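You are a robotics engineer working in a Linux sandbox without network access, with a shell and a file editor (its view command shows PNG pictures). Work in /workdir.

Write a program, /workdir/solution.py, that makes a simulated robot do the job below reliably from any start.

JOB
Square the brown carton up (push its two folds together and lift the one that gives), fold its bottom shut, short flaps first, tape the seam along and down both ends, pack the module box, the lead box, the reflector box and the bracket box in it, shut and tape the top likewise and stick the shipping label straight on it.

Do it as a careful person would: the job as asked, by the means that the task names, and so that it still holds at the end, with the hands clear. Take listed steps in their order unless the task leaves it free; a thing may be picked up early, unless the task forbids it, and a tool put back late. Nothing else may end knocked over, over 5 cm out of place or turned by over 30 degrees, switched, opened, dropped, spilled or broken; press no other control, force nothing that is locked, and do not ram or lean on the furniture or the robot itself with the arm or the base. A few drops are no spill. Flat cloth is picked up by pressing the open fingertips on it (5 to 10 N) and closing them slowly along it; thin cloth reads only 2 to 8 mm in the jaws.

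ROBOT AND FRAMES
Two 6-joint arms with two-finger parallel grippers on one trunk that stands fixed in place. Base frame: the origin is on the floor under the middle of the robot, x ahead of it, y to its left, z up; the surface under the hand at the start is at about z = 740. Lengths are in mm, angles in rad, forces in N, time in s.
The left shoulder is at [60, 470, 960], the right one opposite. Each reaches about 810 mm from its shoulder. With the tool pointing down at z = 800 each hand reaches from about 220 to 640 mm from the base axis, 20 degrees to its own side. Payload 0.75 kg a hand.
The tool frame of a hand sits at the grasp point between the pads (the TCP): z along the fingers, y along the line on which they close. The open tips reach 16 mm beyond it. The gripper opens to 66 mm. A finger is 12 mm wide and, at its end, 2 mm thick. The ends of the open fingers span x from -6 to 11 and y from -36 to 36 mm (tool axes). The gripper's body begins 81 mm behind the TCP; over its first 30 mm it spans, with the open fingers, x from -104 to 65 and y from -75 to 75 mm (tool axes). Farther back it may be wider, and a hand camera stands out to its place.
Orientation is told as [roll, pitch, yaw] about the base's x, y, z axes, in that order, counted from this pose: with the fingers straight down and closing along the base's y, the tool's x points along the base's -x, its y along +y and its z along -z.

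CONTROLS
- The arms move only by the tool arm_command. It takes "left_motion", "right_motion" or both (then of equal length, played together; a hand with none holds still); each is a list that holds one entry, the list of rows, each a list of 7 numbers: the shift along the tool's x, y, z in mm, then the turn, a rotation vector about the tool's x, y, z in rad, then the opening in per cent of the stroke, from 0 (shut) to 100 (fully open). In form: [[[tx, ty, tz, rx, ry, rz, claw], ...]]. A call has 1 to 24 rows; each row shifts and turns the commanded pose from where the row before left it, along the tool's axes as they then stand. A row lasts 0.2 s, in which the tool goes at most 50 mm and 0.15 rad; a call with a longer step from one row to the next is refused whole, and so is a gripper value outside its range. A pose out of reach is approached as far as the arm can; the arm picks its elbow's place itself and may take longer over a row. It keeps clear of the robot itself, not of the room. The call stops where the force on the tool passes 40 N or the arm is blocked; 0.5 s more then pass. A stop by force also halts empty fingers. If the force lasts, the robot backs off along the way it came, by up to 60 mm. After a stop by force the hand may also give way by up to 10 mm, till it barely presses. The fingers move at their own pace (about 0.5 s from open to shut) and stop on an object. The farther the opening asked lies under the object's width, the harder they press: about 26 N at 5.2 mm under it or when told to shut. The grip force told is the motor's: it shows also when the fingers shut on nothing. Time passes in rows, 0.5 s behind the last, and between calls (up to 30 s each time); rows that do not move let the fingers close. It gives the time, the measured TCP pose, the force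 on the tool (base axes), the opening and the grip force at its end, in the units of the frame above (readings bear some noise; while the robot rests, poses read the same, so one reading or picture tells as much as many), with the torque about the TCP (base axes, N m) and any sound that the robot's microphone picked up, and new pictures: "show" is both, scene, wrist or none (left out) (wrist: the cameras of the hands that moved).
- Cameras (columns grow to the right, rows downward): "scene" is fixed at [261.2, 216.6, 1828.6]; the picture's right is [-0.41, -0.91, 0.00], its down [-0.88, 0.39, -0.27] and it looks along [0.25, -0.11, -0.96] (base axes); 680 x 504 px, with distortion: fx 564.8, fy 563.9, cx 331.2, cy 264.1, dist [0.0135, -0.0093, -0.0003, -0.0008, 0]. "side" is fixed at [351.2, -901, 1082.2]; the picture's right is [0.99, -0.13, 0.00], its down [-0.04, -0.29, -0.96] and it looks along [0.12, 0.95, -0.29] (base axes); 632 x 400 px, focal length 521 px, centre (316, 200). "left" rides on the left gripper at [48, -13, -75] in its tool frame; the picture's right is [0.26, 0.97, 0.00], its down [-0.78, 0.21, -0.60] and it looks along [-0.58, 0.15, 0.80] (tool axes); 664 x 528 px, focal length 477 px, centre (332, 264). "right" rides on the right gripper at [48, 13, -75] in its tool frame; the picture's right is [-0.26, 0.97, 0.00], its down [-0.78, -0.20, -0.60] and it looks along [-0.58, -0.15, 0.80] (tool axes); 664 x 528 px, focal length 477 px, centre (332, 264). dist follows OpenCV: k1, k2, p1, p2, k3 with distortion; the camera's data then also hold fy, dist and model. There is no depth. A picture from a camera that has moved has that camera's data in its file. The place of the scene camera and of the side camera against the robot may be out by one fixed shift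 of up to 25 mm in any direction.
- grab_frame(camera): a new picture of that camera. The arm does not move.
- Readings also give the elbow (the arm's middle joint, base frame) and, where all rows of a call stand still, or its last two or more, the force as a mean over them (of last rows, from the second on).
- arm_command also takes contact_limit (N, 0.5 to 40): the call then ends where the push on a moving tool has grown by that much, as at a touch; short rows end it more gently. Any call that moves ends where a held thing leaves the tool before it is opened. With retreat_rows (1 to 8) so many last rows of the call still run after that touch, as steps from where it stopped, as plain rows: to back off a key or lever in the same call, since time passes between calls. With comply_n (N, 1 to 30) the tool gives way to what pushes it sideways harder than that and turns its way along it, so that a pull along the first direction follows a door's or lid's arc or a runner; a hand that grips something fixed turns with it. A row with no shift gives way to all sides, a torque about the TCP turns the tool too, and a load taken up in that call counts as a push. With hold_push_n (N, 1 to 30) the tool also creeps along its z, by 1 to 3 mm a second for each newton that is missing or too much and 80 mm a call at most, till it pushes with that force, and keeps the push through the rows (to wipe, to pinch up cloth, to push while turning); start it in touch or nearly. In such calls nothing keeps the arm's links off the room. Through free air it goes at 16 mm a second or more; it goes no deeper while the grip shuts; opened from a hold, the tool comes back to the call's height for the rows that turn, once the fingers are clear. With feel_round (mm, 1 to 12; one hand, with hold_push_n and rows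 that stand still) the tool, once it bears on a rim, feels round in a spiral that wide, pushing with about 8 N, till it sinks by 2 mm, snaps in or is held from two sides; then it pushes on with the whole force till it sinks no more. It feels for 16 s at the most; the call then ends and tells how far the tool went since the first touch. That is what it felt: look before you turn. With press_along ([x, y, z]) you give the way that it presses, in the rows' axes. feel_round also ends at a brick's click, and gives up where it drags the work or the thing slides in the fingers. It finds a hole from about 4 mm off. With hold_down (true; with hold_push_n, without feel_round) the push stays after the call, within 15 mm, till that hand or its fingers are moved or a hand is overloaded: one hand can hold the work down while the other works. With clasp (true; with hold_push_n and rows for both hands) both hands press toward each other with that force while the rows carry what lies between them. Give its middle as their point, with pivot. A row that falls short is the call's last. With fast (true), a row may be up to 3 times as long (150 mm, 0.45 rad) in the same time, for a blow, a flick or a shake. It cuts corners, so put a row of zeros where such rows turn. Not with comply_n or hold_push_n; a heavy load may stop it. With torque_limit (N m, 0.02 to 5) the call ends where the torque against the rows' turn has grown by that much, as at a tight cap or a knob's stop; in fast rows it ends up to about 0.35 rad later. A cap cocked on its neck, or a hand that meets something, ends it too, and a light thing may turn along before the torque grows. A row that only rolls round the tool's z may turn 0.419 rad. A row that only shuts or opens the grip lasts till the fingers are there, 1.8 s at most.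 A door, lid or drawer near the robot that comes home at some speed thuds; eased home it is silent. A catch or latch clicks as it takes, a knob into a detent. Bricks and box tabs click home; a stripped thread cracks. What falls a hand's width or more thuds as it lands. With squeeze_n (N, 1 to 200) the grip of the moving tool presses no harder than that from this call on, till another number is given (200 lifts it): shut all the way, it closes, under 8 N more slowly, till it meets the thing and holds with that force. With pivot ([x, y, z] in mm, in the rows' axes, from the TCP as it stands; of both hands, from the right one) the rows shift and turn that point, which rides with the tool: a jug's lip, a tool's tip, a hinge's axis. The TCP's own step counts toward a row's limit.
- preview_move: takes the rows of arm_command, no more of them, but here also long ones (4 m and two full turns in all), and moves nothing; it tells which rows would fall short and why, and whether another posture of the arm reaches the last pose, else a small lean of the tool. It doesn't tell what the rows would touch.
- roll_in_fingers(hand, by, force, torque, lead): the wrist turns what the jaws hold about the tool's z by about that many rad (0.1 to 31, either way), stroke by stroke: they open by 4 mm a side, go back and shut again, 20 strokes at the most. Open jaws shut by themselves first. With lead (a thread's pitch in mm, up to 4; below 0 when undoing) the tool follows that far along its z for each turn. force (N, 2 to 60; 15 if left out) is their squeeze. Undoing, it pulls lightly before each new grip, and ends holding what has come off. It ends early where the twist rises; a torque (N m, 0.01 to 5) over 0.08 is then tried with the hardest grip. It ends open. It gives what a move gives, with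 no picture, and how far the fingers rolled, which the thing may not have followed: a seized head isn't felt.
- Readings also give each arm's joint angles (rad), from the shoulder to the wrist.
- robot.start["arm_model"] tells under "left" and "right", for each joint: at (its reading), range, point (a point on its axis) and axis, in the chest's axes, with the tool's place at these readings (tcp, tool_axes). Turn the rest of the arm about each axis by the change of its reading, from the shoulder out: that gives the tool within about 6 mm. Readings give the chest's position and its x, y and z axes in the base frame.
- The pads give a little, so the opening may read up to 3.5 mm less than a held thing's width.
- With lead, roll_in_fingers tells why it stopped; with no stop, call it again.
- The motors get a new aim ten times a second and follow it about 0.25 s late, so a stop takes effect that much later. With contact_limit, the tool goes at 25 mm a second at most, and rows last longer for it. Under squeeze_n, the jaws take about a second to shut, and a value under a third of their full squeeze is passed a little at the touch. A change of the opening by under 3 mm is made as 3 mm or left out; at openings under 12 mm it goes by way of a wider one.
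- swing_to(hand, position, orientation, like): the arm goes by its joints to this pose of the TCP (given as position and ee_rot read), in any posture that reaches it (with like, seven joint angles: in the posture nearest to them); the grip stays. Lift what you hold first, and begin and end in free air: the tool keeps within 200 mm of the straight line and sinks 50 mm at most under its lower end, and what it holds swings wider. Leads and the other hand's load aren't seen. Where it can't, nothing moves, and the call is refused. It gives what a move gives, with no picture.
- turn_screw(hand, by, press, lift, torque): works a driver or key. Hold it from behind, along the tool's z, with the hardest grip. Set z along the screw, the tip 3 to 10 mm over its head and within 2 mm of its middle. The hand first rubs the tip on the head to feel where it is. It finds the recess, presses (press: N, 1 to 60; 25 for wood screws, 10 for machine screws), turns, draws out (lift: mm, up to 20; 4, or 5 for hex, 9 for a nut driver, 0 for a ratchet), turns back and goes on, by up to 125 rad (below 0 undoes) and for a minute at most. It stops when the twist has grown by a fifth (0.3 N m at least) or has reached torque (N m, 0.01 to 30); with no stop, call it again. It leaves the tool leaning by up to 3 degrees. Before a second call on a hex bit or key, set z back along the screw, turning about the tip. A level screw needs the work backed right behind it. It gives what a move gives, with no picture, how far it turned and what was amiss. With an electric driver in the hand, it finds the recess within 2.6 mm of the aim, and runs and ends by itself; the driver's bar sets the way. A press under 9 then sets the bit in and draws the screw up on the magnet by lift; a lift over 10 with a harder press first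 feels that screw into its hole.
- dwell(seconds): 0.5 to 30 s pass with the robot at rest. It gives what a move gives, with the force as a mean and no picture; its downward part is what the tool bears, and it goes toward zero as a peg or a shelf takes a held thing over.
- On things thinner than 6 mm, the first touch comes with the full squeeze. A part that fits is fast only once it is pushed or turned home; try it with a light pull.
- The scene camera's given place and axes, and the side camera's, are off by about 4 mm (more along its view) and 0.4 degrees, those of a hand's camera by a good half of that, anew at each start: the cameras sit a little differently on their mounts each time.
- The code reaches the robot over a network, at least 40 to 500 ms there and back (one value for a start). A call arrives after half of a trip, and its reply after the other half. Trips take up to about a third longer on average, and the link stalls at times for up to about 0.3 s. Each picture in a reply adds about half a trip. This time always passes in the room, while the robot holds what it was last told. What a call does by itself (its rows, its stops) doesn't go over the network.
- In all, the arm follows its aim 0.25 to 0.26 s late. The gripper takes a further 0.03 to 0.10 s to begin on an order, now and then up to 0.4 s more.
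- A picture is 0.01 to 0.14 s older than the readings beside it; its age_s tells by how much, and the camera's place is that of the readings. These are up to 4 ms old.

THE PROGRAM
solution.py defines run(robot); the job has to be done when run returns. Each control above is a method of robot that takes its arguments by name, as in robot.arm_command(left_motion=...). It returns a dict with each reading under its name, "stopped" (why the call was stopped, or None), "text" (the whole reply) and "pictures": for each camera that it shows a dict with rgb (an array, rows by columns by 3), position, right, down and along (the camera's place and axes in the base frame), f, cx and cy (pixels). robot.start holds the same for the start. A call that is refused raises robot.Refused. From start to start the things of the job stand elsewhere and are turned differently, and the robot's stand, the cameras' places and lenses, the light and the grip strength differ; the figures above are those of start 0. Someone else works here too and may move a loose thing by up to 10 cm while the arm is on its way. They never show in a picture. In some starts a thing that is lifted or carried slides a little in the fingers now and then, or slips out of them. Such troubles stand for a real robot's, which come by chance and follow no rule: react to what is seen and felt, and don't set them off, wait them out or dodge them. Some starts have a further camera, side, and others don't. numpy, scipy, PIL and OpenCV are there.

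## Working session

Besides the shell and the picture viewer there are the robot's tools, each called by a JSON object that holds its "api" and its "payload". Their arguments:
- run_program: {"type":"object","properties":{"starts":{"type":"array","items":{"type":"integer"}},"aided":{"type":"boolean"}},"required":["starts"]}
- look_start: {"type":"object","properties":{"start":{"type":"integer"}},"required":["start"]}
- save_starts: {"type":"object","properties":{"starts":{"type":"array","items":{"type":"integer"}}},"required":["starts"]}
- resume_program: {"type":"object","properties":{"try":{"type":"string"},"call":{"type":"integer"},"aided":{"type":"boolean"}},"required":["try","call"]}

Start 0 reads:
time: 0.0
left_position: [435.3, 390.2, 1073.7]
left_ee_rot: [0.002, 0.01, -0.002]
left_contact_force: [0.0, -0.6, 0.5]
left_ft_torque: [-0.01, 0.03, -0.01]
left_gripper_width: 66.0
left_gripper_force: 0.1
left_joint angles: [0.209, 0.091, 0.0, 1.414, 0.002, 1.649, 0.208]
left_elbow: [145.0, 452.1, 1253.0]
right_position: [290.0, -18.6, 1073.6]
right_ee_rot: [-0.011, 0.005, 0.0]
right_contact_force: [0.9, 2.0, 1.7]
right_ft_torque: [-0.04, 0.04, 0.05]
right_gripper_width: 66.0
right_gripper_force: 0.0
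right_joint angles: [1.1, 0.661, 0.0, 0.522, 0.002, 1.97, 1.1]
right_elbow: [164.9, -263.9, 1160.2]
chest position: [0.0, 0.1, 959.9]
chest axes: [[1.0, 0.0, 0.0], [0.0, 1.0, 0.0], [0.0, 0.0, 1.0]]
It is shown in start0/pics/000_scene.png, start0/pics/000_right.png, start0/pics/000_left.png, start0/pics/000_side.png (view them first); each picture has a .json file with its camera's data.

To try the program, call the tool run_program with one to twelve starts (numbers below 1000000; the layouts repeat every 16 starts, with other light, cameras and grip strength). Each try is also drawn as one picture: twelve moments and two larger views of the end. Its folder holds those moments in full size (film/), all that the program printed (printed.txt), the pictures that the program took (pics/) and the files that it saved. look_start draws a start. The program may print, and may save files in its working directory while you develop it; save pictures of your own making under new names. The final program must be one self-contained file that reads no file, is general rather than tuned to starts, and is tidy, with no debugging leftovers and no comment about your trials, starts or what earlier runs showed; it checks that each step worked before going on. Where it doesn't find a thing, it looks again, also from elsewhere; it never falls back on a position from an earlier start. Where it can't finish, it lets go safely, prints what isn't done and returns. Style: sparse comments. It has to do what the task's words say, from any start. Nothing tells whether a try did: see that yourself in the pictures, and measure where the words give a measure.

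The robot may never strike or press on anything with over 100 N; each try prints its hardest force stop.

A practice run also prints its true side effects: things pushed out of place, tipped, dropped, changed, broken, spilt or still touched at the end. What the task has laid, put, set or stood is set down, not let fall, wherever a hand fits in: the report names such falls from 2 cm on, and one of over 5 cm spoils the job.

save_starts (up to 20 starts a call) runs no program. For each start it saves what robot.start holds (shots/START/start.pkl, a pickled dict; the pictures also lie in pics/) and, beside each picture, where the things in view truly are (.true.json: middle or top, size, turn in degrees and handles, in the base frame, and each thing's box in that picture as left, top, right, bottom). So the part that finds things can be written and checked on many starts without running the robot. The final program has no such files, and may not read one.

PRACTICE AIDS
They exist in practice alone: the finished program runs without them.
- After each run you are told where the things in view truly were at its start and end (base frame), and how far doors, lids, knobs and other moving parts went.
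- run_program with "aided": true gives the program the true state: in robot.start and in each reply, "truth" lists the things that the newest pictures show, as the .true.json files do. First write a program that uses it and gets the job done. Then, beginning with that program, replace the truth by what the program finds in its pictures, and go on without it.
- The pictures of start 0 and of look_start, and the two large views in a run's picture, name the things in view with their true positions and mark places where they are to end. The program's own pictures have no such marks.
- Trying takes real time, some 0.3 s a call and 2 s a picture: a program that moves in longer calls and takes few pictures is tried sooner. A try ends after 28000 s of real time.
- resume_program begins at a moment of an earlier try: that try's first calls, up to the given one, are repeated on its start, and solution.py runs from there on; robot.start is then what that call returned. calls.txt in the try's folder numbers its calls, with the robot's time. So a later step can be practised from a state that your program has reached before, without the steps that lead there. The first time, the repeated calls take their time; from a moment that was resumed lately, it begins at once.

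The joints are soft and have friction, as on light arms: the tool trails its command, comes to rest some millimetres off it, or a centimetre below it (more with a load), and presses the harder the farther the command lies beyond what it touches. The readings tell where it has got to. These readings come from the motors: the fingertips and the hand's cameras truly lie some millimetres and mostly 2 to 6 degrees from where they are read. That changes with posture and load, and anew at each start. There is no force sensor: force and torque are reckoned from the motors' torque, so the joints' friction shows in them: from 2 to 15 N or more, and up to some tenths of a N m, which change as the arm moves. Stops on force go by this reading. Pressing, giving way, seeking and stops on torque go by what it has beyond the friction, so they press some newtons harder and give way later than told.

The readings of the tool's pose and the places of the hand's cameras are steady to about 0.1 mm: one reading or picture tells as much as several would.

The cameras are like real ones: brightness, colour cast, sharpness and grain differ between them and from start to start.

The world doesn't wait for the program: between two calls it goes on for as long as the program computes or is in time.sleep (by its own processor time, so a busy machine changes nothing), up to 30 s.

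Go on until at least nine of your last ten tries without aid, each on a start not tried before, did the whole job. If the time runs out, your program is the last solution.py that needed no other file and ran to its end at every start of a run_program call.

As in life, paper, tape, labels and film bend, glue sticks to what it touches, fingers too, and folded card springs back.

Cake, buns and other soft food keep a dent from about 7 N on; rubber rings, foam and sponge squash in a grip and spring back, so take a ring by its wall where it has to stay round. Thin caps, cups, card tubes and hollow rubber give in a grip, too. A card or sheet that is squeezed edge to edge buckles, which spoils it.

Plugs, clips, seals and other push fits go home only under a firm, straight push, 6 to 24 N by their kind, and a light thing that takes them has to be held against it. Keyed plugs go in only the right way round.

```bash
cd /workdir; ls -laR . | head -50; cat start0/pics/*.json | head -150; nproc; free -g; python3 -V
```

```text
.:
total 16
drwxr-xr-x  4 agent agent 4096 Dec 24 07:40 .
drwxr-xr-x 22 root  root  4096 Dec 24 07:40 ..
drwxr-xr-x  2 agent agent 4096 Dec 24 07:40 pics
drwxr-xr-x  3 agent agent 4096 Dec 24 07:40 start0

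./pics:
total 8
drwxr-xr-x 2 agent agent 4096 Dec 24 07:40 .
drwxr-xr-x 4 agent agent 4096 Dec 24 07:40 ..

./start0:
total 12
drwxr-xr-x 3 agent agent 4096 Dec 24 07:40 .
drwxr-xr-x 4 agent agent 4096 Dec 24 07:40 ..
drwxr-xr-x 2 agent agent 4096 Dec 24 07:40 pics

./start0/pics:
total 1736
drwxr-xr-x 2 agent agent   4096 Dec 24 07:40 .
drwxr-xr-x 3 agent agent   4096 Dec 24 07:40 ..
-rw-r--r-- 1 agent agent    195 Jan  1  1970 000_left.json
-rw-r--r-- 1 agent agent 359635 Jan  1  1970 000_left.png
-rw-r--r-- 1 agent agent    196 Jan  1  1970 000_right.json
-rw-r--r-- 1 agent agent 513426 Jan  1  1970 000_right.png
-rw-r--r-- 1 agent agent    277 Jan  1  1970 000_scene.json
-rw-r--r-- 1 agent agent 454617 Jan  1  1970 000_scene.png
-rw-r--r-- 1 agent agent    196 Jan  1  1970 000_side.json
-rw-r--r-- 1 agent agent 417992 Jan  1  1970 000_side.png
{"position": [388.5, 378.0, 1149.5], "right": [-0.2548, 0.967, 0.0028], "down": [0.7812, 0.2041, 0.5898], "along": [0.5699, 0.1524, -0.8075], "f": 476.9, "cx": 332.0, "cy": 264.0, "age_s": 0.032}{"position": [242.7, -4.0, 1147.4], "right": [0.2553, 0.9668, -0.0122], "down": [0.7787, -0.198, 0.5954], "along": [0.5731, -0.1615, -0.8033], "f": 476.9, "cx": 332.0, "cy": 264.0, "age_s": 0.021}{"position": [261.2, 216.6, 1828.6], "right": [-0.4065, -0.9137, 0.0], "down": [-0.8791, 0.3911, -0.2723], "along": [0.2488, -0.1107, -0.9622], "f": 564.8, "cx": 331.2, "cy": 264.1, "fy": 563.9, "dist": [0.0135, -0.0093, -0.0003, -0.0008, 0], "model": "radial", "age_s": 0.032}{"position": [351.2, -901.0, 1082.2], "right": [0.9916, -0.1293, 0.0], "down": [-0.0378, -0.2895, -0.9564], "along": [0.1237, 0.9484, -0.292], "f": 520.7, "cx": 316.0, "cy": 200.0, "age_s": 0.043}2
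               total        used        free      shared  buff/cache   available
Mem:               3           0           3           0           0           3
Swap:              0           0           0
Python 3.13.15
```

View /workdir/start0/pics/000_scene.png

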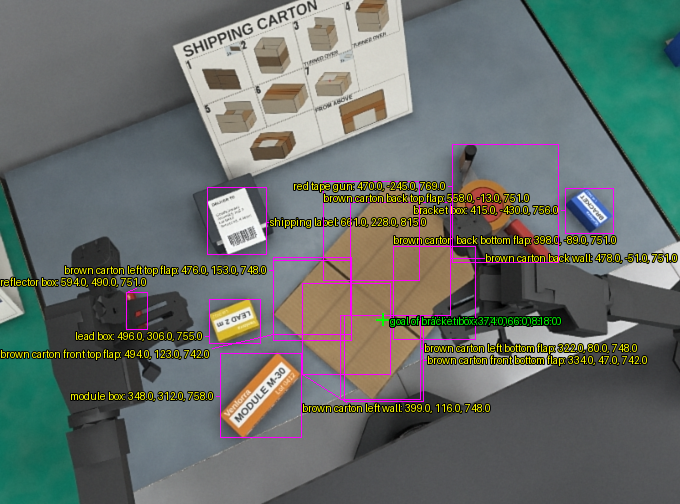

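View /workdir/start0/pics/000_right.png

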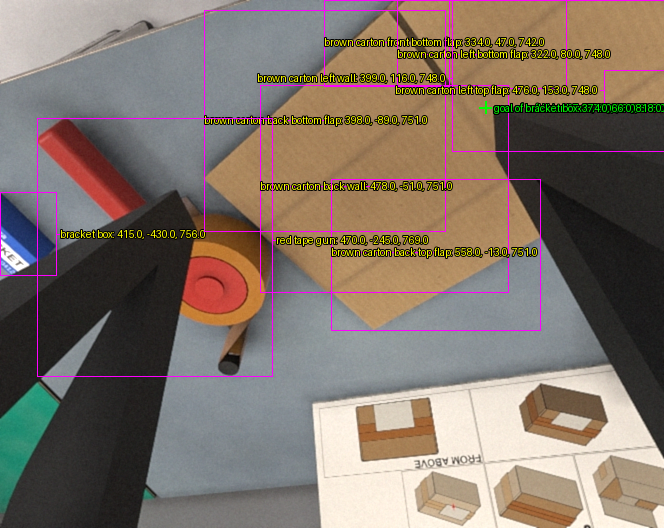

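View /workdir/start0/pics/000_left.png

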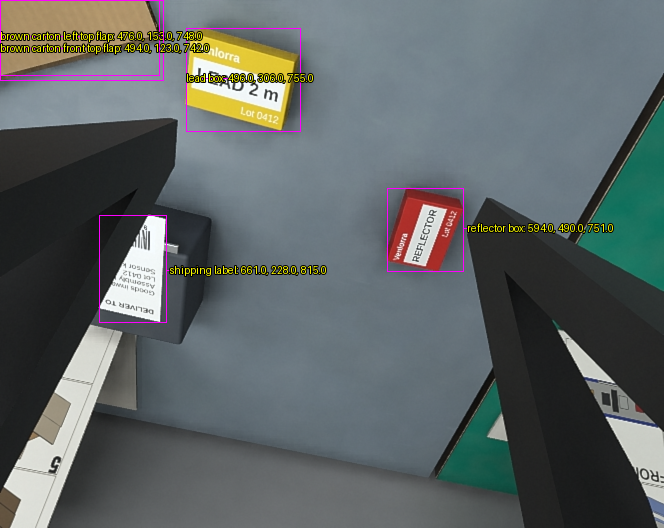

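View /workdir/start0/pics/000_side.png

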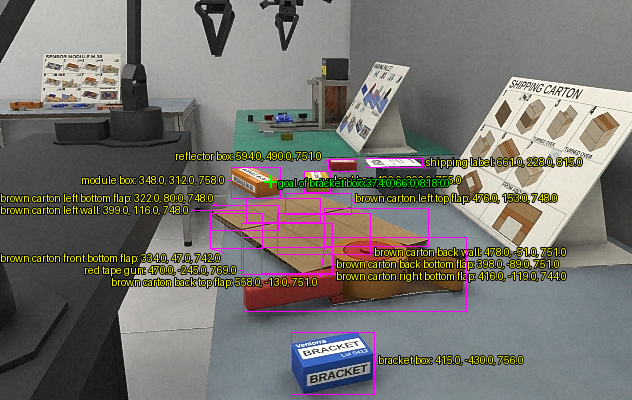

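{"api": "save_starts", "payload": {"starts": [0,1,2,3,4,5,6,7,8,9,10,11,12,13,14,15]}}

```text
shots/0: start.pkl, pics/000_scene.true.json, pics/000_right.true.json, pics/000_left.true.json, pics/000_side.true.json
shots/1: start.pkl, pics/000_scene.true.json, pics/000_right.true.json, pics/000_left.true.json, pics/000_side.true.json
shots/2: start.pkl, pics/000_scene.true.json, pics/000_right.true.json, pics/000_left.true.json, pics/000_side.true.json
shots/3: start.pkl, pics/000_scene.true.json, pics/000_right.true.json, pics/000_left.true.json, pics/000_side.true.json
shots/4: start.pkl, pics/000_scene.true.json, pics/000_right.true.json, pics/000_left.true.json, pics/000_side.true.json
shots/5: start.pkl, pics/000_scene.true.json, pics/000_right.true.json, pics/000_left.true.json, pics/000_side.true.json
shots/6: start.pkl, pics/000_scene.true.json, pics/000_right.true.json, pics/000_left.true.json, pics/000_side.true.json
shots/7: start.pkl, pics/000_scene.true.json, pics/000_right.true.json, pics/000_left.true.json, pics/000_side.true.json
shots/8: start.pkl, pics/000_scene.true.json, pics/000_right.true.json, pics/000_left.true.json, pics/000_side.true.json
shots/9: start.pkl, pics/000_scene.true.json, pics/000_right.true.json, pics/000_left.true.json, pics/000_side.true.json
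shots/10: start.pkl, pics/000_scene.true.json, pics/000_right.true.json, pics/000_left.true.json, pics/000_side.true.json
shots/11: start.pkl, pics/000_scene.true.json, pics/000_right.true.json, pics/000_left.true.json, pics/000_side.true.json
shots/12: start.pkl, pics/000_scene.true.json, pics/000_right.true.json, pics/000_left.true.json, pics/000_side.true.json
shots/13: start.pkl, pics/000_scene.true.json, pics/000_right.true.json, pics/000_left.true.json, pics/000_side.true.json
shots/14: start.pkl, pics/000_scene.true.json, pics/000_right.true.json, pics/000_left.true.json, pics/000_side.true.json
shots/15: start.pkl, pics/000_scene.true.json, pics/000_right.true.json, pics/000_left.true.json, pics/000_side.true.json
```

{"api": "look_start", "payload": {"start": 1}}

```text
time: 0.0
left_position: [420.4, 426.1, 1039.5]
left_ee_rot: [0.003, 0.008, 0.0]
left_contact_force: [0.0, 0.7, 0.6]
left_ft_torque: [0.0, 0.0, -0.05]
left_gripper_width: 65.9
left_gripper_force: 0.1
left_joint angles: [0.122, 0.021, 0.0, 1.614, -0.002, 1.517, 0.12]
left_elbow: [125.1, 462.0, 1259.0]
right_position: [289.4, -3.2, 1007.8]
right_ee_rot: [-0.014, 0.009, 0.004]
right_contact_force: [0.2, -0.5, 0.0]
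right_ft_torque: [0.04, -0.05, 0.04]
right_gripper_width: 65.9
right_gripper_force: 0.1
right_joint angles: [1.114, 0.635, 0.0, 0.796, 0.002, 1.726, 1.11]
right_elbow: [160.2, -267.1, 1166.1]
chest position: [0.1, -0.1, 960.0]
chest axes: [[1.0, 0.0004, 0.0], [-0.0004, 1.0, 0.0], [0.0, 0.0, 1.0]]
pictures: runs/002_start1/pics/000_scene.png, runs/002_start1/pics/000_right.png, runs/002_start1/pics/000_left.png, runs/002_start1/pics/000_side.png
```

```bash
cd /workdir; ls; ls shots/0 shots/0/pics; python3 -c "
import json
for t in json.load(open('shots/0/pics/000_scene.true.json')) if isinstance(json.load(open('shots/0/pics/000_scene.true.json')),list) else [json.load(open('shots/0/pics/000_scene.true.json'))]: print(t)
"; python3 -c "
import pickle
d=pickle.load(open('shots/0/start.pkl','rb'))
for k,v in d.items():
    if k=='pictures': print({c:{kk:(vv.shape if hasattr(vv,'shape') else vv) for kk,vv in p.items()} for c,p in v.items()})
    else: print(k,v)
"; pip list 2>/dev/null; which gcc g++ cc
```

```text
pics
runs
shots
start0
shots/0:
pics
start.pkl

shots/0/pics:
000_left.json
000_left.png
000_left.true.json
000_right.json
000_right.png
000_right.true.json
000_scene.json
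000_scene.png
000_scene.true.json
000_side.json
000_side.png
000_side.true.json
{'time_s': 0.0, 'things': [{'name': 'module box', 'centre': [348.0, 312.0, 758.0], 'size': [150.0, 58.0, 36.0], 'yaw': -66.0, 'tilt': 0, 'foot_top_z': [740.0, 776.0], 'box': [220, 353, 301, 437]}, {'name': 'brown carton inside', 'top': [374.0, 66.0, 818.0], 'size': [208.0, 138.0], 'yaw': -65.0}, {'name': 'lead box', 'centre': [496.0, 306.0, 755.0], 'size': [80.0, 55.0, 30.0], 'yaw': 88.0, 'tilt': 0, 'foot_top_z': [740.0, 770.0], 'box': [209, 299, 260, 343]}, {'name': 'reflector box', 'centre': [594.0, 490.0, 751.0], 'size': [70.0, 52.0, 22.0], 'yaw': -179.0, 'tilt': 0, 'foot_top_z': [740.0, 762.0], 'box': [126, 292, 147, 329]}, {'name': 'bracket box', 'centre': [415.0, -430.0, 756.0], 'size': [76.0, 44.0, 32.0], 'yaw': 11.0, 'tilt': 0, 'foot_top_z': [740.0, 772.0], 'box': [565, 188, 613, 233]}, {'name': 'shipping label', 'centre': [661.0, 228.0, 815.0], 'size': [76.0, 114.0, 0.0], 'yaw': -91.0, 'tilt': 0, 'foot_top_z': [814.0, 816.0], 'box': [207, 187, 266, 254]}, {'name': 'brown carton front bottom flap', 'centre': [334.0, 47.0, 742.0], 'handles': [[292.0, 66.0, 742.0]], 'moves': 'turns', 'axis': [-0.43, 0.9, 0.0], 'pivot': [368.0, 63.0, 742.0], 'now': 0.0, 'shut_open': [90.0, 0.0], 'box': [344, 315, 423, 401]}, {'name': 'brown carton left bottom flap', 'centre': [322.0, 80.0, 748.0], 'handles': [[306.0, 46.0, 749.0]], 'moves': 'turns', 'axis': [0.43, -0.9, 0.03], 'pivot': [357.0, 96.0, 748.0], 'now': 0.0, 'shut_open': [90.0, 0.0], 'box': [340, 315, 420, 399]}, {'name': 'brown carton back bottom flap', 'centre': [398.0, -89.0, 751.0], 'handles': [[386.0, -134.0, 751.0]], 'moves': 'turns', 'axis': [0.43, -0.9, 0.0], 'pivot': [432.0, -72.0, 751.0], 'now': 0.0, 'shut_open': [90.0, 0.0], 'box':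 [393, 246, 475, 339]}, {'name': 'brown carton right bottom flap', 'centre': [416.0, -119.0, 744.0], 'handles': [[379.0, -110.0, 744.0]], 'moves': 'turns', 'axis': [-0.43, 0.9, -0.03], 'pivot': [451.0, -103.0, 744.0], 'now': -0.0, 'shut_open': [90.0, 0.0]}, {'name': 'brown carton left wall', 'centre': [399.0, 116.0, 748.0], 'moves': 'turns', 'axis': [-0.9, -0.43, 0.0], 'pivot': [431.0, 49.0, 749.0], 'now': 2.0, 'shut_open': [90.0, 0.0], 'box': [302, 283, 390, 374]}, {'name': 'brown carton back wall', 'centre': [478.0, -51.0, 751.0], 'moves': 'turns', 'axis': [-0.9, -0.43, 0.0], 'pivot': [525.0, -150.0, 749.0], 'now': 178.0, 'shut_open': [90.0, 0.0], 'box': [350, 202, 450, 315]}, {'name': 'brown carton left top flap', 'centre': [476.0, 153.0, 748.0], 'handles': [[503.0, 165.0, 748.0]], 'moves': 'turns', 'axis': [-0.43, 0.9, -0.03], 'pivot': [441.0, 136.0, 748.0], 'now': 0.0, 'shut_open': [90.0, 0.0], 'box': [273, 260, 351, 340]}, {'name': 'brown carton front top flap', 'centre': [494.0, 123.0, 742.0], 'handles': [[521.0, 135.0, 742.0]], 'moves': 'turns', 'axis': [0.43, -0.9, 0.0], 'pivot': [460.0, 106.0, 742.0], 'now': 0.0, 'shut_open': [90.0, 0.0], 'box': [273, 257, 351, 334]}, {'name': 'brown carton back top flap', 'centre': [558.0, -13.0, 751.0], 'handles': [[585.0, 0.0, 751.0]], 'moves': 'turns', 'axis': [-0.43, 0.9, 0.0], 'pivot': [524.0, -29.0, 751.0], 'now': 0.0, 'shut_open': [90.0, 0.0], 'box': [323, 181, 419, 280]}, {'name': 'red tape gun', 'centre': [470.0, -245.0, 769.0], 'size': [307.0, 125.0, 58.0], 'yaw': 14.0, 'tilt': 0, 'foot_top_z': [740.0, 798.0], 'handles': [[383.0, -285.0, 769.0]], 'box': [452, 144, 558, 262]}]}
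stopped None
text time: 0.0
left_position: [435.3, 390.2, 1073.7]
left_ee_rot: [0.002, 0.01, -0.002]
left_contact_force: [0.0, -0.6, 0.5]
left_ft_torque: [-0.01, 0.03, -0.01]
left_gripper_width: 66.0
left_gripper_force: 0.1
left_joint angles: [0.209, 0.091, 0.0, 1.414, 0.002, 1.649, 0.208]
left_elbow: [145.0, 452.1, 1253.0]
right_position: [290.0, -18.6, 1073.6]
right_ee_rot: [-0.011, 0.005, 0.0]
right_contact_force: [0.9, 2.0, 1.7]
right_ft_torque: [-0.04, 0.04, 0.05]
right_gripper_width: 66.0
right_gripper_force: 0.0
right_joint angles: [1.1, 0.661, 0.0, 0.522, 0.002, 1.97, 1.1]
right_elbow: [164.9, -263.9, 1160.2]
chest position: [0.0, 0.1, 959.9]
chest axes: [[1.0, 0.0, 0.0], [0.0, 1.0, 0.0], [0.0, 0.0, 1.0]]
time 0.0
left_position [435.3, 390.2, 1073.7]
left_ee_rot [0.002, 0.01, -0.002]
left_contact_force [0.0, -0.6, 0.5]
left_ft_torque [-0.01, 0.03, -0.01]
left_gripper_width 66.0
left_gripper_force 0.1
left_joint angles [0.209, 0.091, 0.0, 1.414, 0.002, 1.649, 0.208]
left_elbow [145.0, 452.1, 1253.0]
right_position [290.0, -18.6, 1073.6]
right_ee_rot [-0.011, 0.005, 0.0]
right_contact_force [0.9, 2.0, 1.7]
right_ft_torque [-0.04, 0.04, 0.05]
right_gripper_width 66.0
right_gripper_force 0.0
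right_joint angles [1.1, 0.661, 0.0, 0.522, 0.002, 1.97, 1.1]
right_elbow [164.9, -263.9, 1160.2]
chest position [0.0, 0.1, 959.9]
chest axes [[1.0, 0.0, 0.0], [0.0, 1.0, 0.0], [0.0, 0.0, 1.0]]
{'scene': {'position': (3,), 'right': (3,), 'down': (3,), 'along': (3,), 'f': 564.8, 'cx': 331.2, 'cy': 264.1, 'fy': 563.9, 'dist': (5,), 'model': 'radial', 'age_s': 0.032, 'rgb': (504, 680, 3)}, 'right': {'position': (3,), 'right': (3,), 'down': (3,), 'along': (3,), 'f': 476.9, 'cx': 332.0, 'cy': 264.0, 'age_s': 0.021, 'rgb': (528, 664, 3)}, 'left': {'position': (3,), 'right': (3,), 'down': (3,), 'along': (3,), 'f': 476.9, 'cx': 332.0, 'cy': 264.0, 'age_s': 0.032, 'rgb': (528, 664, 3)}, 'side': {'position': (3,), 'right': (3,), 'down': (3,), 'along': (3,), 'f': 520.7, 'cx': 316.0, 'cy': 200.0, 'age_s': 0.043, 'rgb': (400, 632, 3)}}
arm_model {'left': {'at': [0.20892, 0.09058, 0.0, 1.41337, 0.00105, 1.64846, 0.20682], 'range': [[-3.05433, 3.05433], [-1.81514, 1.22173], [0.0, 0.0], [0.03491, 3.10669], [-3.05433, 3.05433], [-1.8326, 2.19911], [-3.05433, 3.05433]], 'point': [[60.0, 470.0, -48.0], [60.0, 470.0, 0.0], [60.0, 470.0, 0.0], [144.6, 452.1, 293.4], [339.8, 410.7, 306.7], [437.4, 390.0, 313.4], [436.3, 390.1, 208.7]], 'axis': [[0.0, 0.0, -1.0], [0.2074, 0.9783, 0.0], [0.0, 0.0, 0.0], [0.2074, 0.9783, 0.0], [-0.9761, 0.2069, -0.0668], [0.2074, 0.9782, -0.0011], [0.0108, -0.0011, 0.9999]], 'slides': [False, False, False, False, False, False, False], 'tcp': [435.3, 390.2, 113.7], 'tool_axes': [[-0.9999, 0.0013, 0.01], [0.0013, 1.0, 0.0011], [-0.01, 0.0011, -0.9999]]}, 'right': {'at': [1.09991, 0.66131, 0.0, 0.52273, 0.00105, 1.96995, 1.09886], 'range': [[-3.05433, 3.05433], [-1.81514, 1.22173], [0.0, 0.0], [0.03491, 3.10669], [-3.05433, 3.05433], [-1.8326, 2.19911], [-3.05433,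 3.05433]], 'point': [[60.0, -470.0, -48.1], [60.0, -470.0, 0.0], [60.0, -470.0, 0.0], [164.9, -263.9, 200.2], [248.9, -98.9, 275.7], [290.9, -16.3, 313.4], [290.3, -17.4, 208.7]], 'axis': [[0.0, 0.0, 1.0], [-0.8912, 0.4537, 0.0], [0.0, 0.0, 0.0], [-0.8912, 0.4537, 0.0], [0.4201, 0.8253, 0.3773], [-0.8913, 0.4533, 0.0009], [-0.0064, -0.0105, -0.9999]], 'slides': [False, False, False, False, False, False, False], 'tcp': [289.7, -18.5, 113.7], 'tool_axes': [[-1.0, -0.0007, 0.0056], [-0.0008, 0.9999, -0.0105], [-0.0056, -0.0105, -0.9999]]}}which: no gcc in (/usr/local/sbin:/usr/local/bin:/usr/sbin:/usr/bin:/sbin:/bin)
which: no g++ in (/usr/local/sbin:/usr/local/bin:/usr/sbin:/usr/bin:/sbin:/bin)
which: no cc in (/usr/local/sbin:/usr/local/bin:/usr/sbin:/usr/bin:/sbin:/bin)
```

View /workdir/runs/002_start1/pics/000_scene.png

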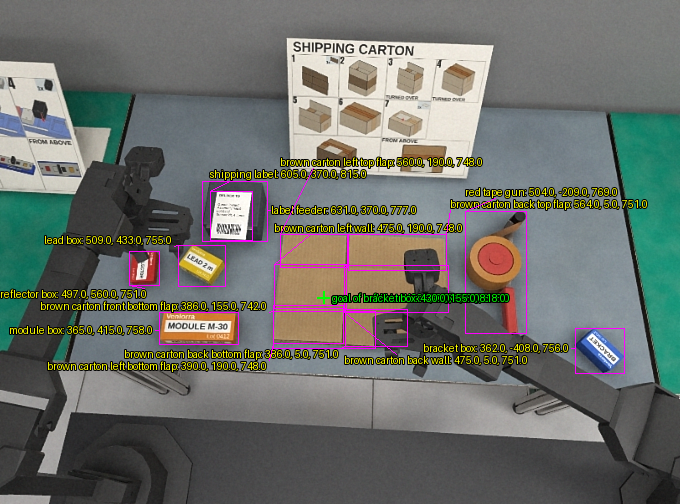

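```bash
cd /workdir; mkdir -p tmp; cat > tmp/mont.py <<'E'
import pickle, numpy as np, cv2, json
ims=[]
for s in range(16):
    d=pickle.load(open(f'shots/{s}/start.pkl','rb'))
    im=d['pictures']['scene']['rgb'][:,:,::-1].copy()
    cv2.putText(im,str(s),(5,30),0,1,(0,0,255),2)
    ims.append(cv2.resize(im,(480,356),interpolation=cv2.INTER_AREA))
    p=d['pictures']['scene']
    print(s,list(d['pictures']),p['position'],p['along'],p['f'],p['rgb'].shape, d['pictures']['left']['f'], d['pictures']['left']['rgb'].shape)
cv2.imwrite('tmp/mont.png',np.vstack([np.hstack(ims[i*4:i*4+4]) for i in range(4)]))
for s in range(16):
    T={}
    for c in ['scene','left','right','side']:
        try:
            for t in json.load(open(f'shots/{s}/pics/000_{c}.true.json'))['things']: T[t['name']]=t
        except Exception as e: pass
    print('---',s)
    print('  '+'; '.join(f"{n.replace(' box','')} {[int(v) for v in t.get('centre',t.get('top'))]} {[int(v) for v in t.get('size')]} {int(t.get('yaw'))}" for n,t in T.items() if 'size' in t))
E
python3 tmp/mont.py; python3 -c "import numpy,scipy,cv2,PIL;print(numpy.__version__,scipy.__version__,cv2.__version__,PIL.__version__)"; python3 -c "import matplotlib" ; python3 -c "import mujoco"
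```

```text
0 ['scene', 'right', 'left', 'side'] [ 261.2  216.6 1828.6] [ 0.2488 -0.1107 -0.9622] 564.8 (504, 680, 3) 476.9 (528, 664, 3)
1 ['scene', 'right', 'left', 'side'] [  96.5  108.3 1811.3] [ 0.3814  0.0234 -0.9241] 516.2 (504, 680, 3) 476.9 (528, 664, 3)
2 ['scene', 'right', 'left', 'side'] [  83.5  472.2 2111.7] [ 0.2713 -0.225  -0.9358] 697.7 (504, 680, 3) 476.9 (528, 664, 3)
3 ['scene', 'right', 'left', 'side'] [ 233.8  238.4 1817.9] [ 0.1042 -0.07   -0.9921] 441.8 (504, 680, 3) 476.9 (528, 664, 3)
4 ['scene', 'right', 'left', 'side'] [ 241.9  283.5 1823.6] [ 0.2121 -0.1752 -0.9614] 508.9 (504, 680, 3) 476.9 (528, 664, 3)
5 ['scene', 'right', 'left', 'side'] [ 218.8  176.5 1804.2] [ 0.2077 -0.1142 -0.9715] 549.9 (504, 680, 3) 476.9 (528, 664, 3)
6 ['scene', 'right', 'left', 'side'] [   8.9 -154.2 1801.3] [ 0.342   0.192  -0.9199] 548.2 (504, 680, 3) 476.9 (528, 664, 3)
7 ['scene', 'right', 'left', 'side'] [ 108.8   91.3 1826.3] [ 0.2633 -0.0763 -0.9617] 588.2 (504, 680, 3) 476.9 (528, 664, 3)
8 ['scene', 'right', 'left', 'side'] [ 306.9  207.2 1792.3] [ 0.1378 -0.2267 -0.9642] 479.0 (504, 680, 3) 476.9 (528, 664, 3)
9 ['scene', 'right', 'left', 'side'] [ 232.3  -48.7 1849.2] [ 0.1767  0.1072 -0.9784] 551.1 (504, 680, 3) 476.9 (528, 664, 3)
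10 ['scene', 'right', 'left', 'side'] [  13.6   44.2 1790. ] [ 0.3375 -0.07   -0.9387] 514.4 (504, 680, 3) 476.9 (528, 664, 3)
11 ['scene', 'right', 'left', 'side'] [  73.7  257.7 2141.6] [ 0.2528 -0.1705 -0.9524] 697.7 (504, 680, 3) 476.9 (528, 664, 3)
12 ['scene', 'right', 'left', 'side'] [ 264.7  164.2 1843.2] [ 0.226 -0.065 -0.972] 559.0 (504, 680, 3) 476.9 (528, 664, 3)
13 ['scene', 'right', 'left', 'side'] [ 206.6   -3.2 1863.8] [ 0.2094  0.0863 -0.974 ] 535.5 (504, 680, 3) 476.9 (528, 664, 3)
14 ['scene', 'right', 'left', 'side'] [ 273.7   43.7 1812.9] [ 0.1641  0.0035 -0.9864] 620.2 (504, 680, 3) 476.9 (528, 664, 3)
15 ['scene', 'right', 'left', 'side'] [ 163.2  114.9 1860.3] [ 0.2167 -0.1041 -0.9707] 619.4 (504, 680, 3) 476.9 (528, 664, 3)
--- 0
  module [348, 312, 758] [150, 58, 36] -66; brown carton inside [374, 66, 818] [208, 138] -65; lead [496, 306, 755] [80, 55, 30] 88; reflector [594, 490, 751] [70, 52, 22] -179; bracket [415, -430, 756] [76, 44, 32] 11; shipping label [661, 228, 815] [76, 114, 0] -91; red tape gun [470, -245, 769] [307, 125, 58] 14
--- 1
  brown carton [475, 155, 742] [220, 101, 4] -90; module [365, 415, 758] [150, 58, 36] -88; brown carton inside [430, 155, 818] [208, 138] -90; lead [509, 433, 755] [80, 55, 30] -116; reflector [497, 560, 751] [70, 52, 22] -174; bracket [362, -408, 756] [76, 44, 32] 43; shipping label [605, 370, 815] [76, 114, 0] -90; label feeder [631, 370, 777] [120, 118, 75] -90; red tape gun [504, -209, 769] [307, 125, 58] 0
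--- 2
  brown carton [434, 128, 742] [220, 101, 4] -108; module [379, 539, 758] [150, 58, 36] 88; brown carton inside [391, 142, 818] [208, 138] -108; lead [351, 355, 755] [80, 55, 30] -70; reflector [652, 462, 751] [70, 52, 22] 18; bracket [300, -324, 756] [76, 44, 32] 22; shipping label [594, 327, 815] [76, 114, 0] -119
--- 3
  module [260, 458, 758] [150, 58, 36] 68; brown carton inside [347, 130, 818] [208, 138] -110; lead [380, 381, 755] [80, 55, 30] -32; reflector [375, 489, 751] [70, 52, 22] -90; bracket [369, -328, 756] [76, 44, 32] 10; shipping label [555, 377, 815] [76, 114, 0] -107
--- 4
  brown carton [475, 105, 742] [220, 101, 4] -90; module [410, 472, 758] [150, 58, 36] 82; brown carton inside [430, 105, 818] [208, 138] -90; lead [669, 140, 755] [80, 55, 30] 77; reflector [529, 462, 751] [70, 52, 22] 18; bracket [380, -439, 756] [76, 44, 32] 107; shipping label [605, 320, 815] [76, 114, 0] -90; red tape gun [504, -260, 769] [307, 125, 58] 0
--- 5
  brown carton [397, 156, 742] [220, 101, 4] -86; module [350, 440, 758] [150, 58, 36] -79; brown carton inside [352, 153, 818] [208, 138] -86; lead [591, 152, 755] [80, 55, 30] 21; reflector [460, 347, 751] [70, 52, 22] 139; bracket [334, -355, 756] [76, 44, 32] 131; shipping label [569, 412, 815] [76, 114, 0] -98; red tape gun [492, -162, 769] [307, 125, 58] 10
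--- 6
  brown carton [312, 40, 742] [220, 101, 4] -87; module [263, 326, 758] [150, 58, 36] -69; brown carton inside [267, 38, 818] [208, 138] -87; lead [422, 255, 755] [80, 55, 30] 1; reflector [386, 406, 751] [70, 52, 22] -109; bracket [359, -483, 756] [76, 44, 32] 117; shipping label [520, 287, 815] [76, 114, 0] -82; label feeder [546, 290, 777] [120, 118, 75] -82
--- 7
  module [347, 305, 758] [150, 58, 36] -90; brown carton inside [347, -2, 818] [208, 138] -75; lead [455, 212, 755] [80, 55, 30] -175; reflector [412, 448, 751] [70, 52, 22] 27; bracket [306, -480, 756] [76, 44, 32] -87; shipping label [574, 325, 815] [76, 114, 0] -119; label feeder [596, 312, 777] [120, 118, 75] -119
--- 8
  brown carton [475, -45, 742] [220, 101, 4] -90; module [356, 291, 758] [150, 58, 36] 65; brown carton inside [430, -45, 818] [208, 138] -90; lead [506, 115, 755] [80, 55, 30] 91; reflector [483, 235, 751] [70, 52, 22] -49; bracket [482, -531, 756] [76, 44, 32] 168; shipping label [605, 170, 815] [76, 114, 0] -90; label feeder [631, 170, 777] [120, 118, 75] -90
--- 9
  brown carton [430, 44, 742] [220, 101, 4] -101; module [310, 286, 758] [150, 58, 36] 111; brown carton inside [386, 52, 818] [208, 138] -101; lead [417, 284, 755] [80, 55, 30] -106; reflector [403, 440, 751] [70, 52, 22] -19; bracket [435, -485, 756] [76, 44, 32] 88; shipping label [600, 293, 815] [76, 114, 0] -91; label feeder [626, 292, 777] [120, 118, 75] -91
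--- 10
  brown carton [440, -4, 742] [220, 101, 4] -77; module [535, 323, 758] [150, 58, 36] 170; brown carton inside [397, -14, 818] [208, 138] -77; lead [294, 340, 755] [80, 55, 30] 82; reflector [410, 229, 751] [70, 52, 22] -180; bracket [412, -549, 756] [76, 44, 32] 47; shipping label [583, 154, 815] [76, 114, 0] -86
--- 11
  brown carton [425, 55, 742] [220, 101, 4] -90; module [315, 315, 758] [150, 58, 36] -88; brown carton inside [380, 55, 818] [208, 138] -90; lead [408, 321, 755] [80, 55, 30] 24; reflector [430, 435, 751] [70, 52, 22] -18; bracket [387, -498, 756] [76, 44, 32] 164; shipping label [555, 270, 815] [76, 114, 0] -90; label feeder [581, 270, 777] [120, 118, 75] -90
--- 12
  brown carton [428, 97, 742] [220, 101, 4] -71; module [378, 320, 758] [150, 58, 36] -80; brown carton inside [386, 82, 818] [208, 138] -71; lead [484, 361, 755] [80, 55, 30] -14; reflector [497, 474, 751] [70, 52, 22] 7; bracket [534, -449, 756] [76, 44, 32] -41; shipping label [637, 297, 815] [76, 114, 0] -79
--- 13
  brown carton [425, 55, 742] [220, 101, 4] -90; module [305, 272, 758] [150, 58, 36] -105; brown carton inside [380, 55, 818] [208, 138] -90; lead [445, 244, 755] [80, 55, 30] 174; reflector [401, 463, 751] [70, 52, 22] 10; bracket [419, -461, 756] [76, 44, 32] 79; shipping label [555, 270, 815] [76, 114, 0] -90; label feeder [581, 270, 777] [120, 118, 75] -90
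--- 14
  brown carton [439, 115, 742] [220, 101, 4] -90; module [376, 404, 758] [150, 58, 36] -98; brown carton inside [395, 115, 818] [208, 138] -90; lead [511, 316, 755] [80, 55, 30] -26; reflector [514, 432, 751] [70, 52, 22] 161; bracket [437, -406, 756] [76, 44, 32] -1; shipping label [636, 352, 815] [76, 114, 0] -113; label feeder [660, 341, 777] [120, 118, 75] -113
--- 15
  brown carton [449, 54, 742] [220, 101, 4] -92; module [278, 418, 758] [150, 58, 36] -91; brown carton inside [404, 56, 818] [208, 138] -92; lead [460, 279, 755] [80, 55, 30] -127; reflector [390, 435, 751] [70, 52, 22] -119; bracket [369, -460, 756] [76, 44, 32] -141; shipping label [600, 267, 815] [76, 114, 0] -97; label feeder [626, 264, 777] [120, 118, 75] -97
2.3.5 1.16.1 4.12.0 12.3.0Traceback (most recent call last):
  File "<string>", line 1, in <module>
    import matplotlib
ModuleNotFoundError: No module named 'matplotlib'
```

View /workdir/tmp/mont.png

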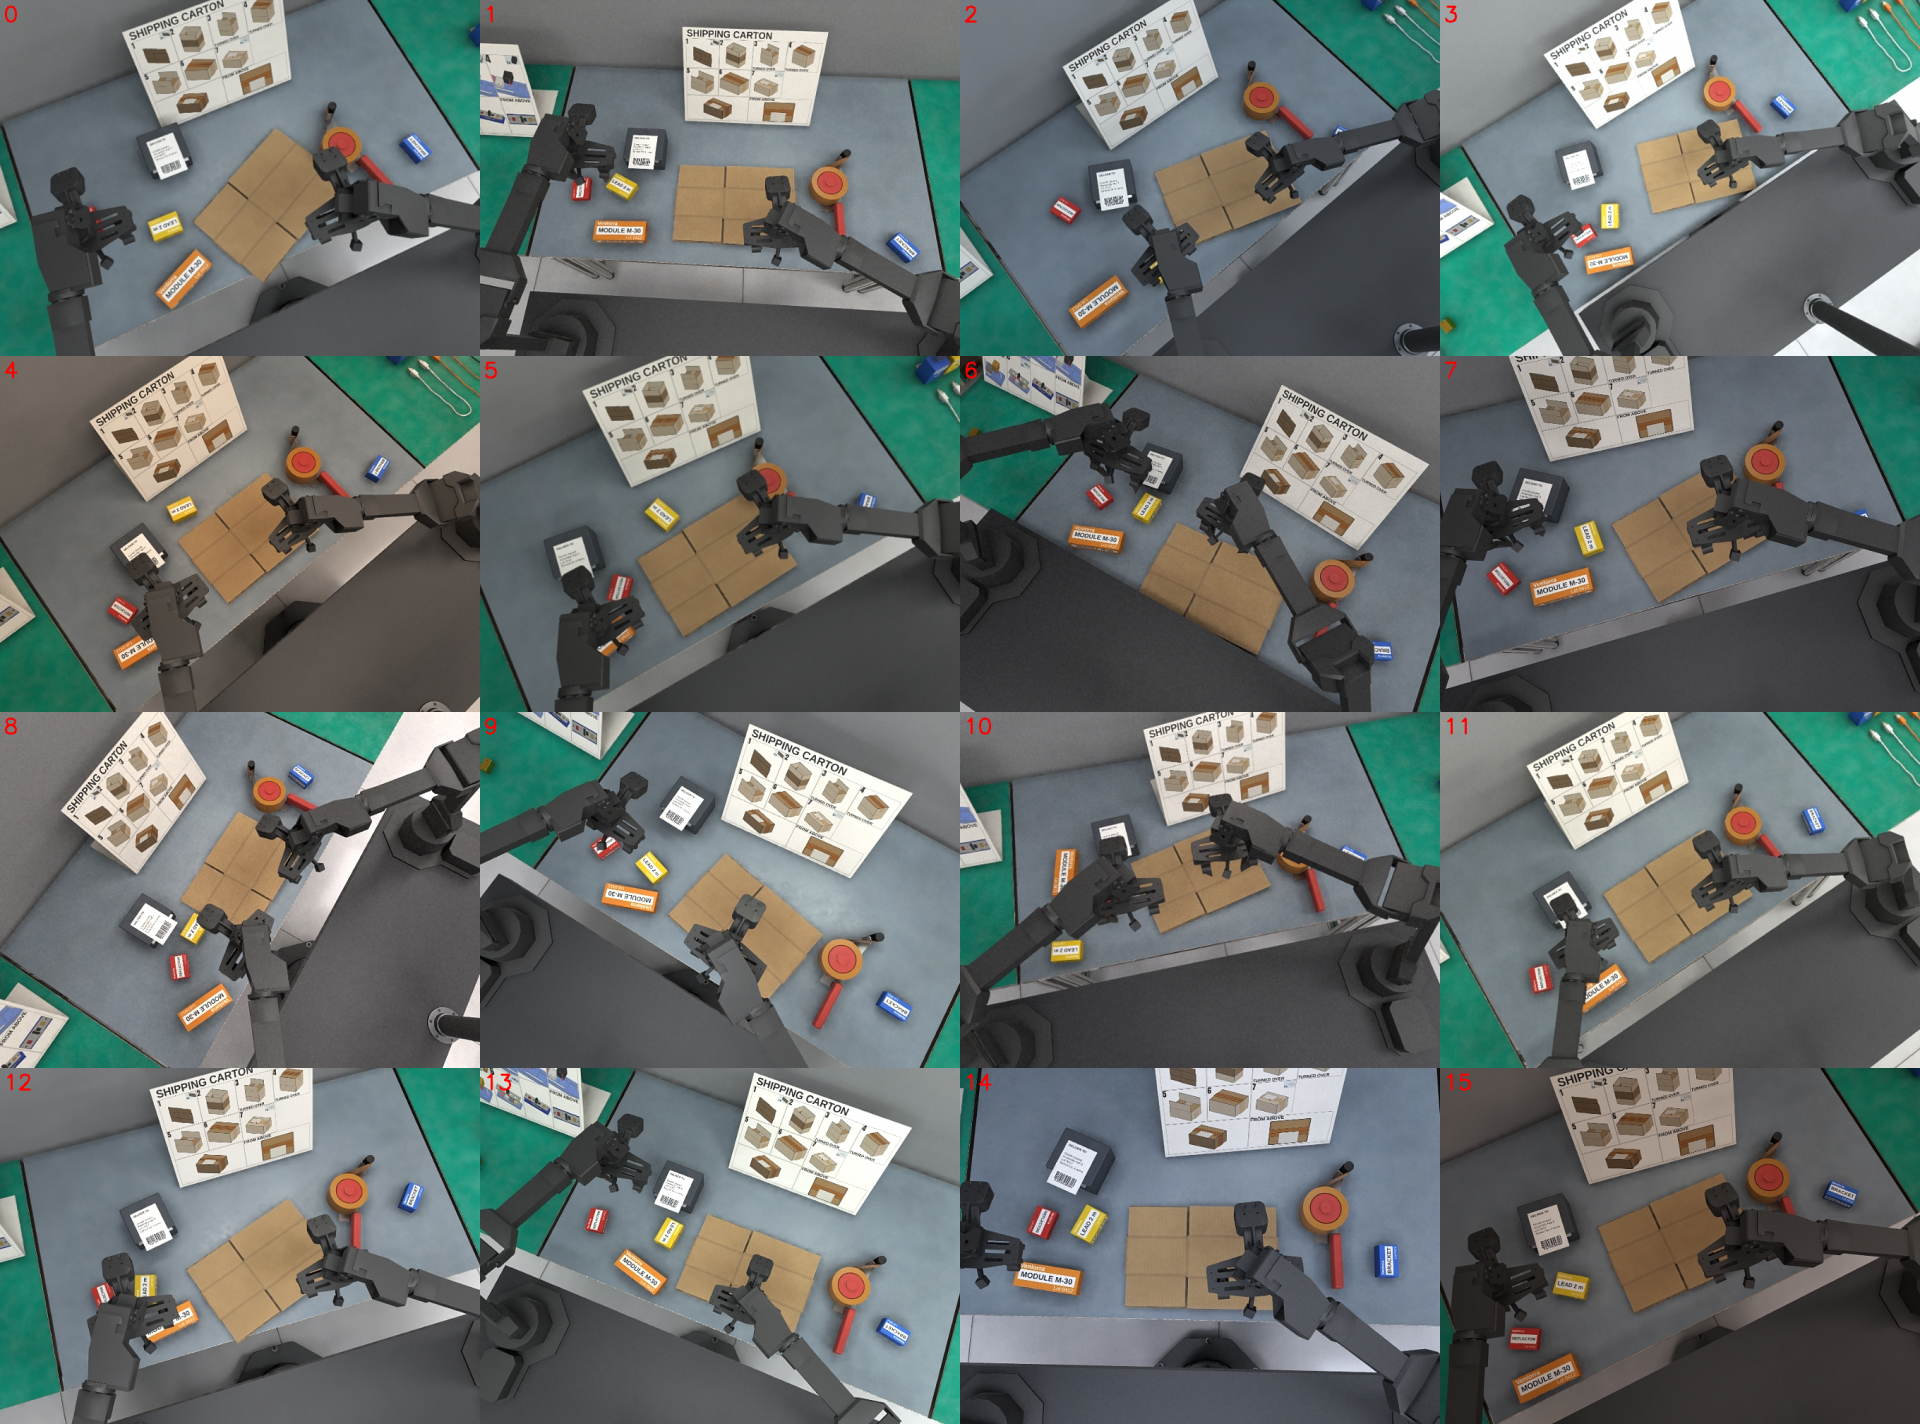

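```bash
cd /workdir; python3 -c "import mujoco; print(mujoco.__version__)" 2>&1 | tail -1; python3 - <<'E'
import pickle, numpy as np, cv2, json
ims=[]
for s in range(16):
    d=pickle.load(open(f'shots/{s}/start.pkl','rb'))
    im=d['pictures']['side']['rgb'][:,:,::-1].copy()
    cv2.putText(im,str(s),(5,30),0,1,(0,0,255),2)
    ims.append(cv2.resize(im,(480,304),interpolation=cv2.INTER_AREA))
    p=d['pictures']['side']; print(s,p['position'],p['along'],p['f'])
cv2.imwrite('tmp/mont.png',np.vstack([np.hstack(ims[i*4:i*4+4]) for i in range(4)]))
for t in json.load(open('shots/1/pics/000_scene.true.json'))['things']:
    t.pop('box',0); print(t)
E
```

```text
3.10.0
0 [ 351.2 -901.  1082.2] [ 0.1237  0.9484 -0.292 ] 520.7
1 [ 167.1  925.1 1261.6] [ 0.3053 -0.8029 -0.512 ] 474.0
2 [   9.8  929.2 1189. ] [ 0.4753 -0.7599 -0.4435] 549.5
3 [ 250.1 -750.7 1277.4] [ 0.2177  0.8336 -0.5077] 453.0
4 [-206.6 1055.4 1401.1] [ 0.5182 -0.7209 -0.4601] 549.5
5 [ 135.4 -750.4 1241.8] [ 0.2989  0.8197 -0.4887] 468.6
6 [ 691.9  767.3 1275.4] [-0.4385 -0.7305 -0.5236] 524.0
7 [  -37.5 -1222.4  1184.4] [ 0.3204  0.9064 -0.2754] 549.5
8 [ -98.5  958.3 1398.7] [ 0.4246 -0.773  -0.4713] 549.5
9 [ 242.6 -948.7 1053. ] [ 0.1915  0.9488 -0.2511] 546.5
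10 [  82.7 -948.  1258.5] [ 0.3224  0.8202 -0.4725] 482.4
11 [ 211.4 -891.4 1271.6] [ 0.2238  0.8366 -0.5   ] 427.0
12 [ 128.  -873.6 1113.9] [ 0.3702  0.8686 -0.3295] 549.5
13 [  70.6 -897.  1066.1] [ 0.3975  0.8833 -0.2487] 549.5
14 [  94.9 -769.9 1196.5] [ 0.449   0.7738 -0.4469] 536.0
15 [-270.  -627.7 1248.8] [ 0.6719  0.6194 -0.4061] 516.0
{'name': 'brown carton', 'centre': [475.0, 155.0, 742.0], 'size': [220.0, 101.0, 4.0], 'yaw': -90.0, 'tilt': 0, 'foot_top_z': [740.0, 743.0]}
{'name': 'module box', 'centre': [365.0, 415.0, 758.0], 'size': [150.0, 58.0, 36.0], 'yaw': -88.0, 'tilt': 0, 'foot_top_z': [740.0, 776.0]}
{'name': 'brown carton inside', 'top': [430.0, 155.0, 818.0], 'size': [208.0, 138.0], 'yaw': -90.0}
{'name': 'lead box', 'centre': [509.0, 433.0, 755.0], 'size': [80.0, 55.0, 30.0], 'yaw': -116.0, 'tilt': 0, 'foot_top_z': [740.0, 770.0]}
{'name': 'reflector box', 'centre': [497.0, 560.0, 751.0], 'size': [70.0, 52.0, 22.0], 'yaw': -174.0, 'tilt': 0, 'foot_top_z': [740.0, 762.0]}
{'name': 'bracket box', 'centre': [362.0, -408.0, 756.0], 'size': [76.0, 44.0, 32.0], 'yaw': 43.0, 'tilt': 0, 'foot_top_z': [740.0, 772.0]}
{'name': 'shipping label', 'centre': [605.0, 370.0, 815.0], 'size': [76.0, 114.0, 0.0], 'yaw': -90.0, 'tilt': 0, 'foot_top_z': [814.0, 816.0]}
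{'name': 'brown carton back bottom flap', 'centre': [386.0, 5.0, 751.0], 'handles': [[356.0, -30.0, 751.0]], 'moves': 'turns', 'axis': [0.0, -1.0, 0.0], 'pivot': [424.0, 5.0, 751.0], 'now': 0.0, 'shut_open': [90.0, 0.0]}
{'name': 'brown carton back wall', 'centre': [475.0, 5.0, 751.0], 'moves': 'turns', 'axis': [-1.0, 0.0, 0.0], 'pivot': [475.0, -105.0, 749.0], 'now': 178.0, 'shut_open': [90.0, 0.0]}
{'name': 'brown carton front bottom flap', 'centre': [386.0, 155.0, 742.0], 'handles': [[356.0, 191.0, 742.0]], 'moves': 'turns', 'axis': [0.0, 1.0, 0.0], 'pivot': [424.0, 155.0, 742.0], 'now': 0.0, 'shut_open': [90.0, 0.0]}
{'name': 'brown carton left bottom flap', 'centre': [390.0, 190.0, 748.0], 'handles': [[360.0, 166.0, 749.0]], 'moves': 'turns', 'axis': [0.0, -1.0, 0.03], 'pivot': [428.0, 190.0, 748.0], 'now': 0.0, 'shut_open': [90.0, 0.0]}
{'name': 'label feeder', 'centre': [631.0, 370.0, 777.0], 'size': [120.0, 118.0, 75.0], 'yaw': -90.0, 'tilt': 0, 'foot_top_z': [740.0, 815.0]}
{'name': 'brown carton left wall', 'centre': [475.0, 190.0, 748.0], 'moves': 'turns', 'axis': [-1.0, 0.0, 0.0], 'pivot': [475.0, 115.0, 749.0], 'now': 2.0, 'shut_open': [90.0, 0.0]}
{'name': 'brown carton back top flap', 'centre': [564.0, 5.0, 751.0], 'handles': [[594.0, 5.0, 751.0]], 'moves': 'turns', 'axis': [0.0, 1.0, 0.0], 'pivot': [526.0, 5.0, 751.0], 'now': 0.0, 'shut_open': [90.0, 0.0]}
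{'name': 'red tape gun', 'centre': [504.0, -209.0, 769.0], 'size': [307.0, 125.0, 58.0], 'yaw': 0.0, 'tilt': 0, 'foot_top_z': [740.0, 798.0], 'handles': [[410.0, -227.0, 769.0]]}
{'name': 'brown carton left top flap', 'centre': [560.0, 190.0, 748.0], 'handles': [[590.0, 190.0, 748.0]], 'moves': 'turns', 'axis': [0.0, 1.0, -0.03], 'pivot': [522.0, 190.0, 748.0], 'now': 0.0, 'shut_open': [90.0, 0.0]}
```

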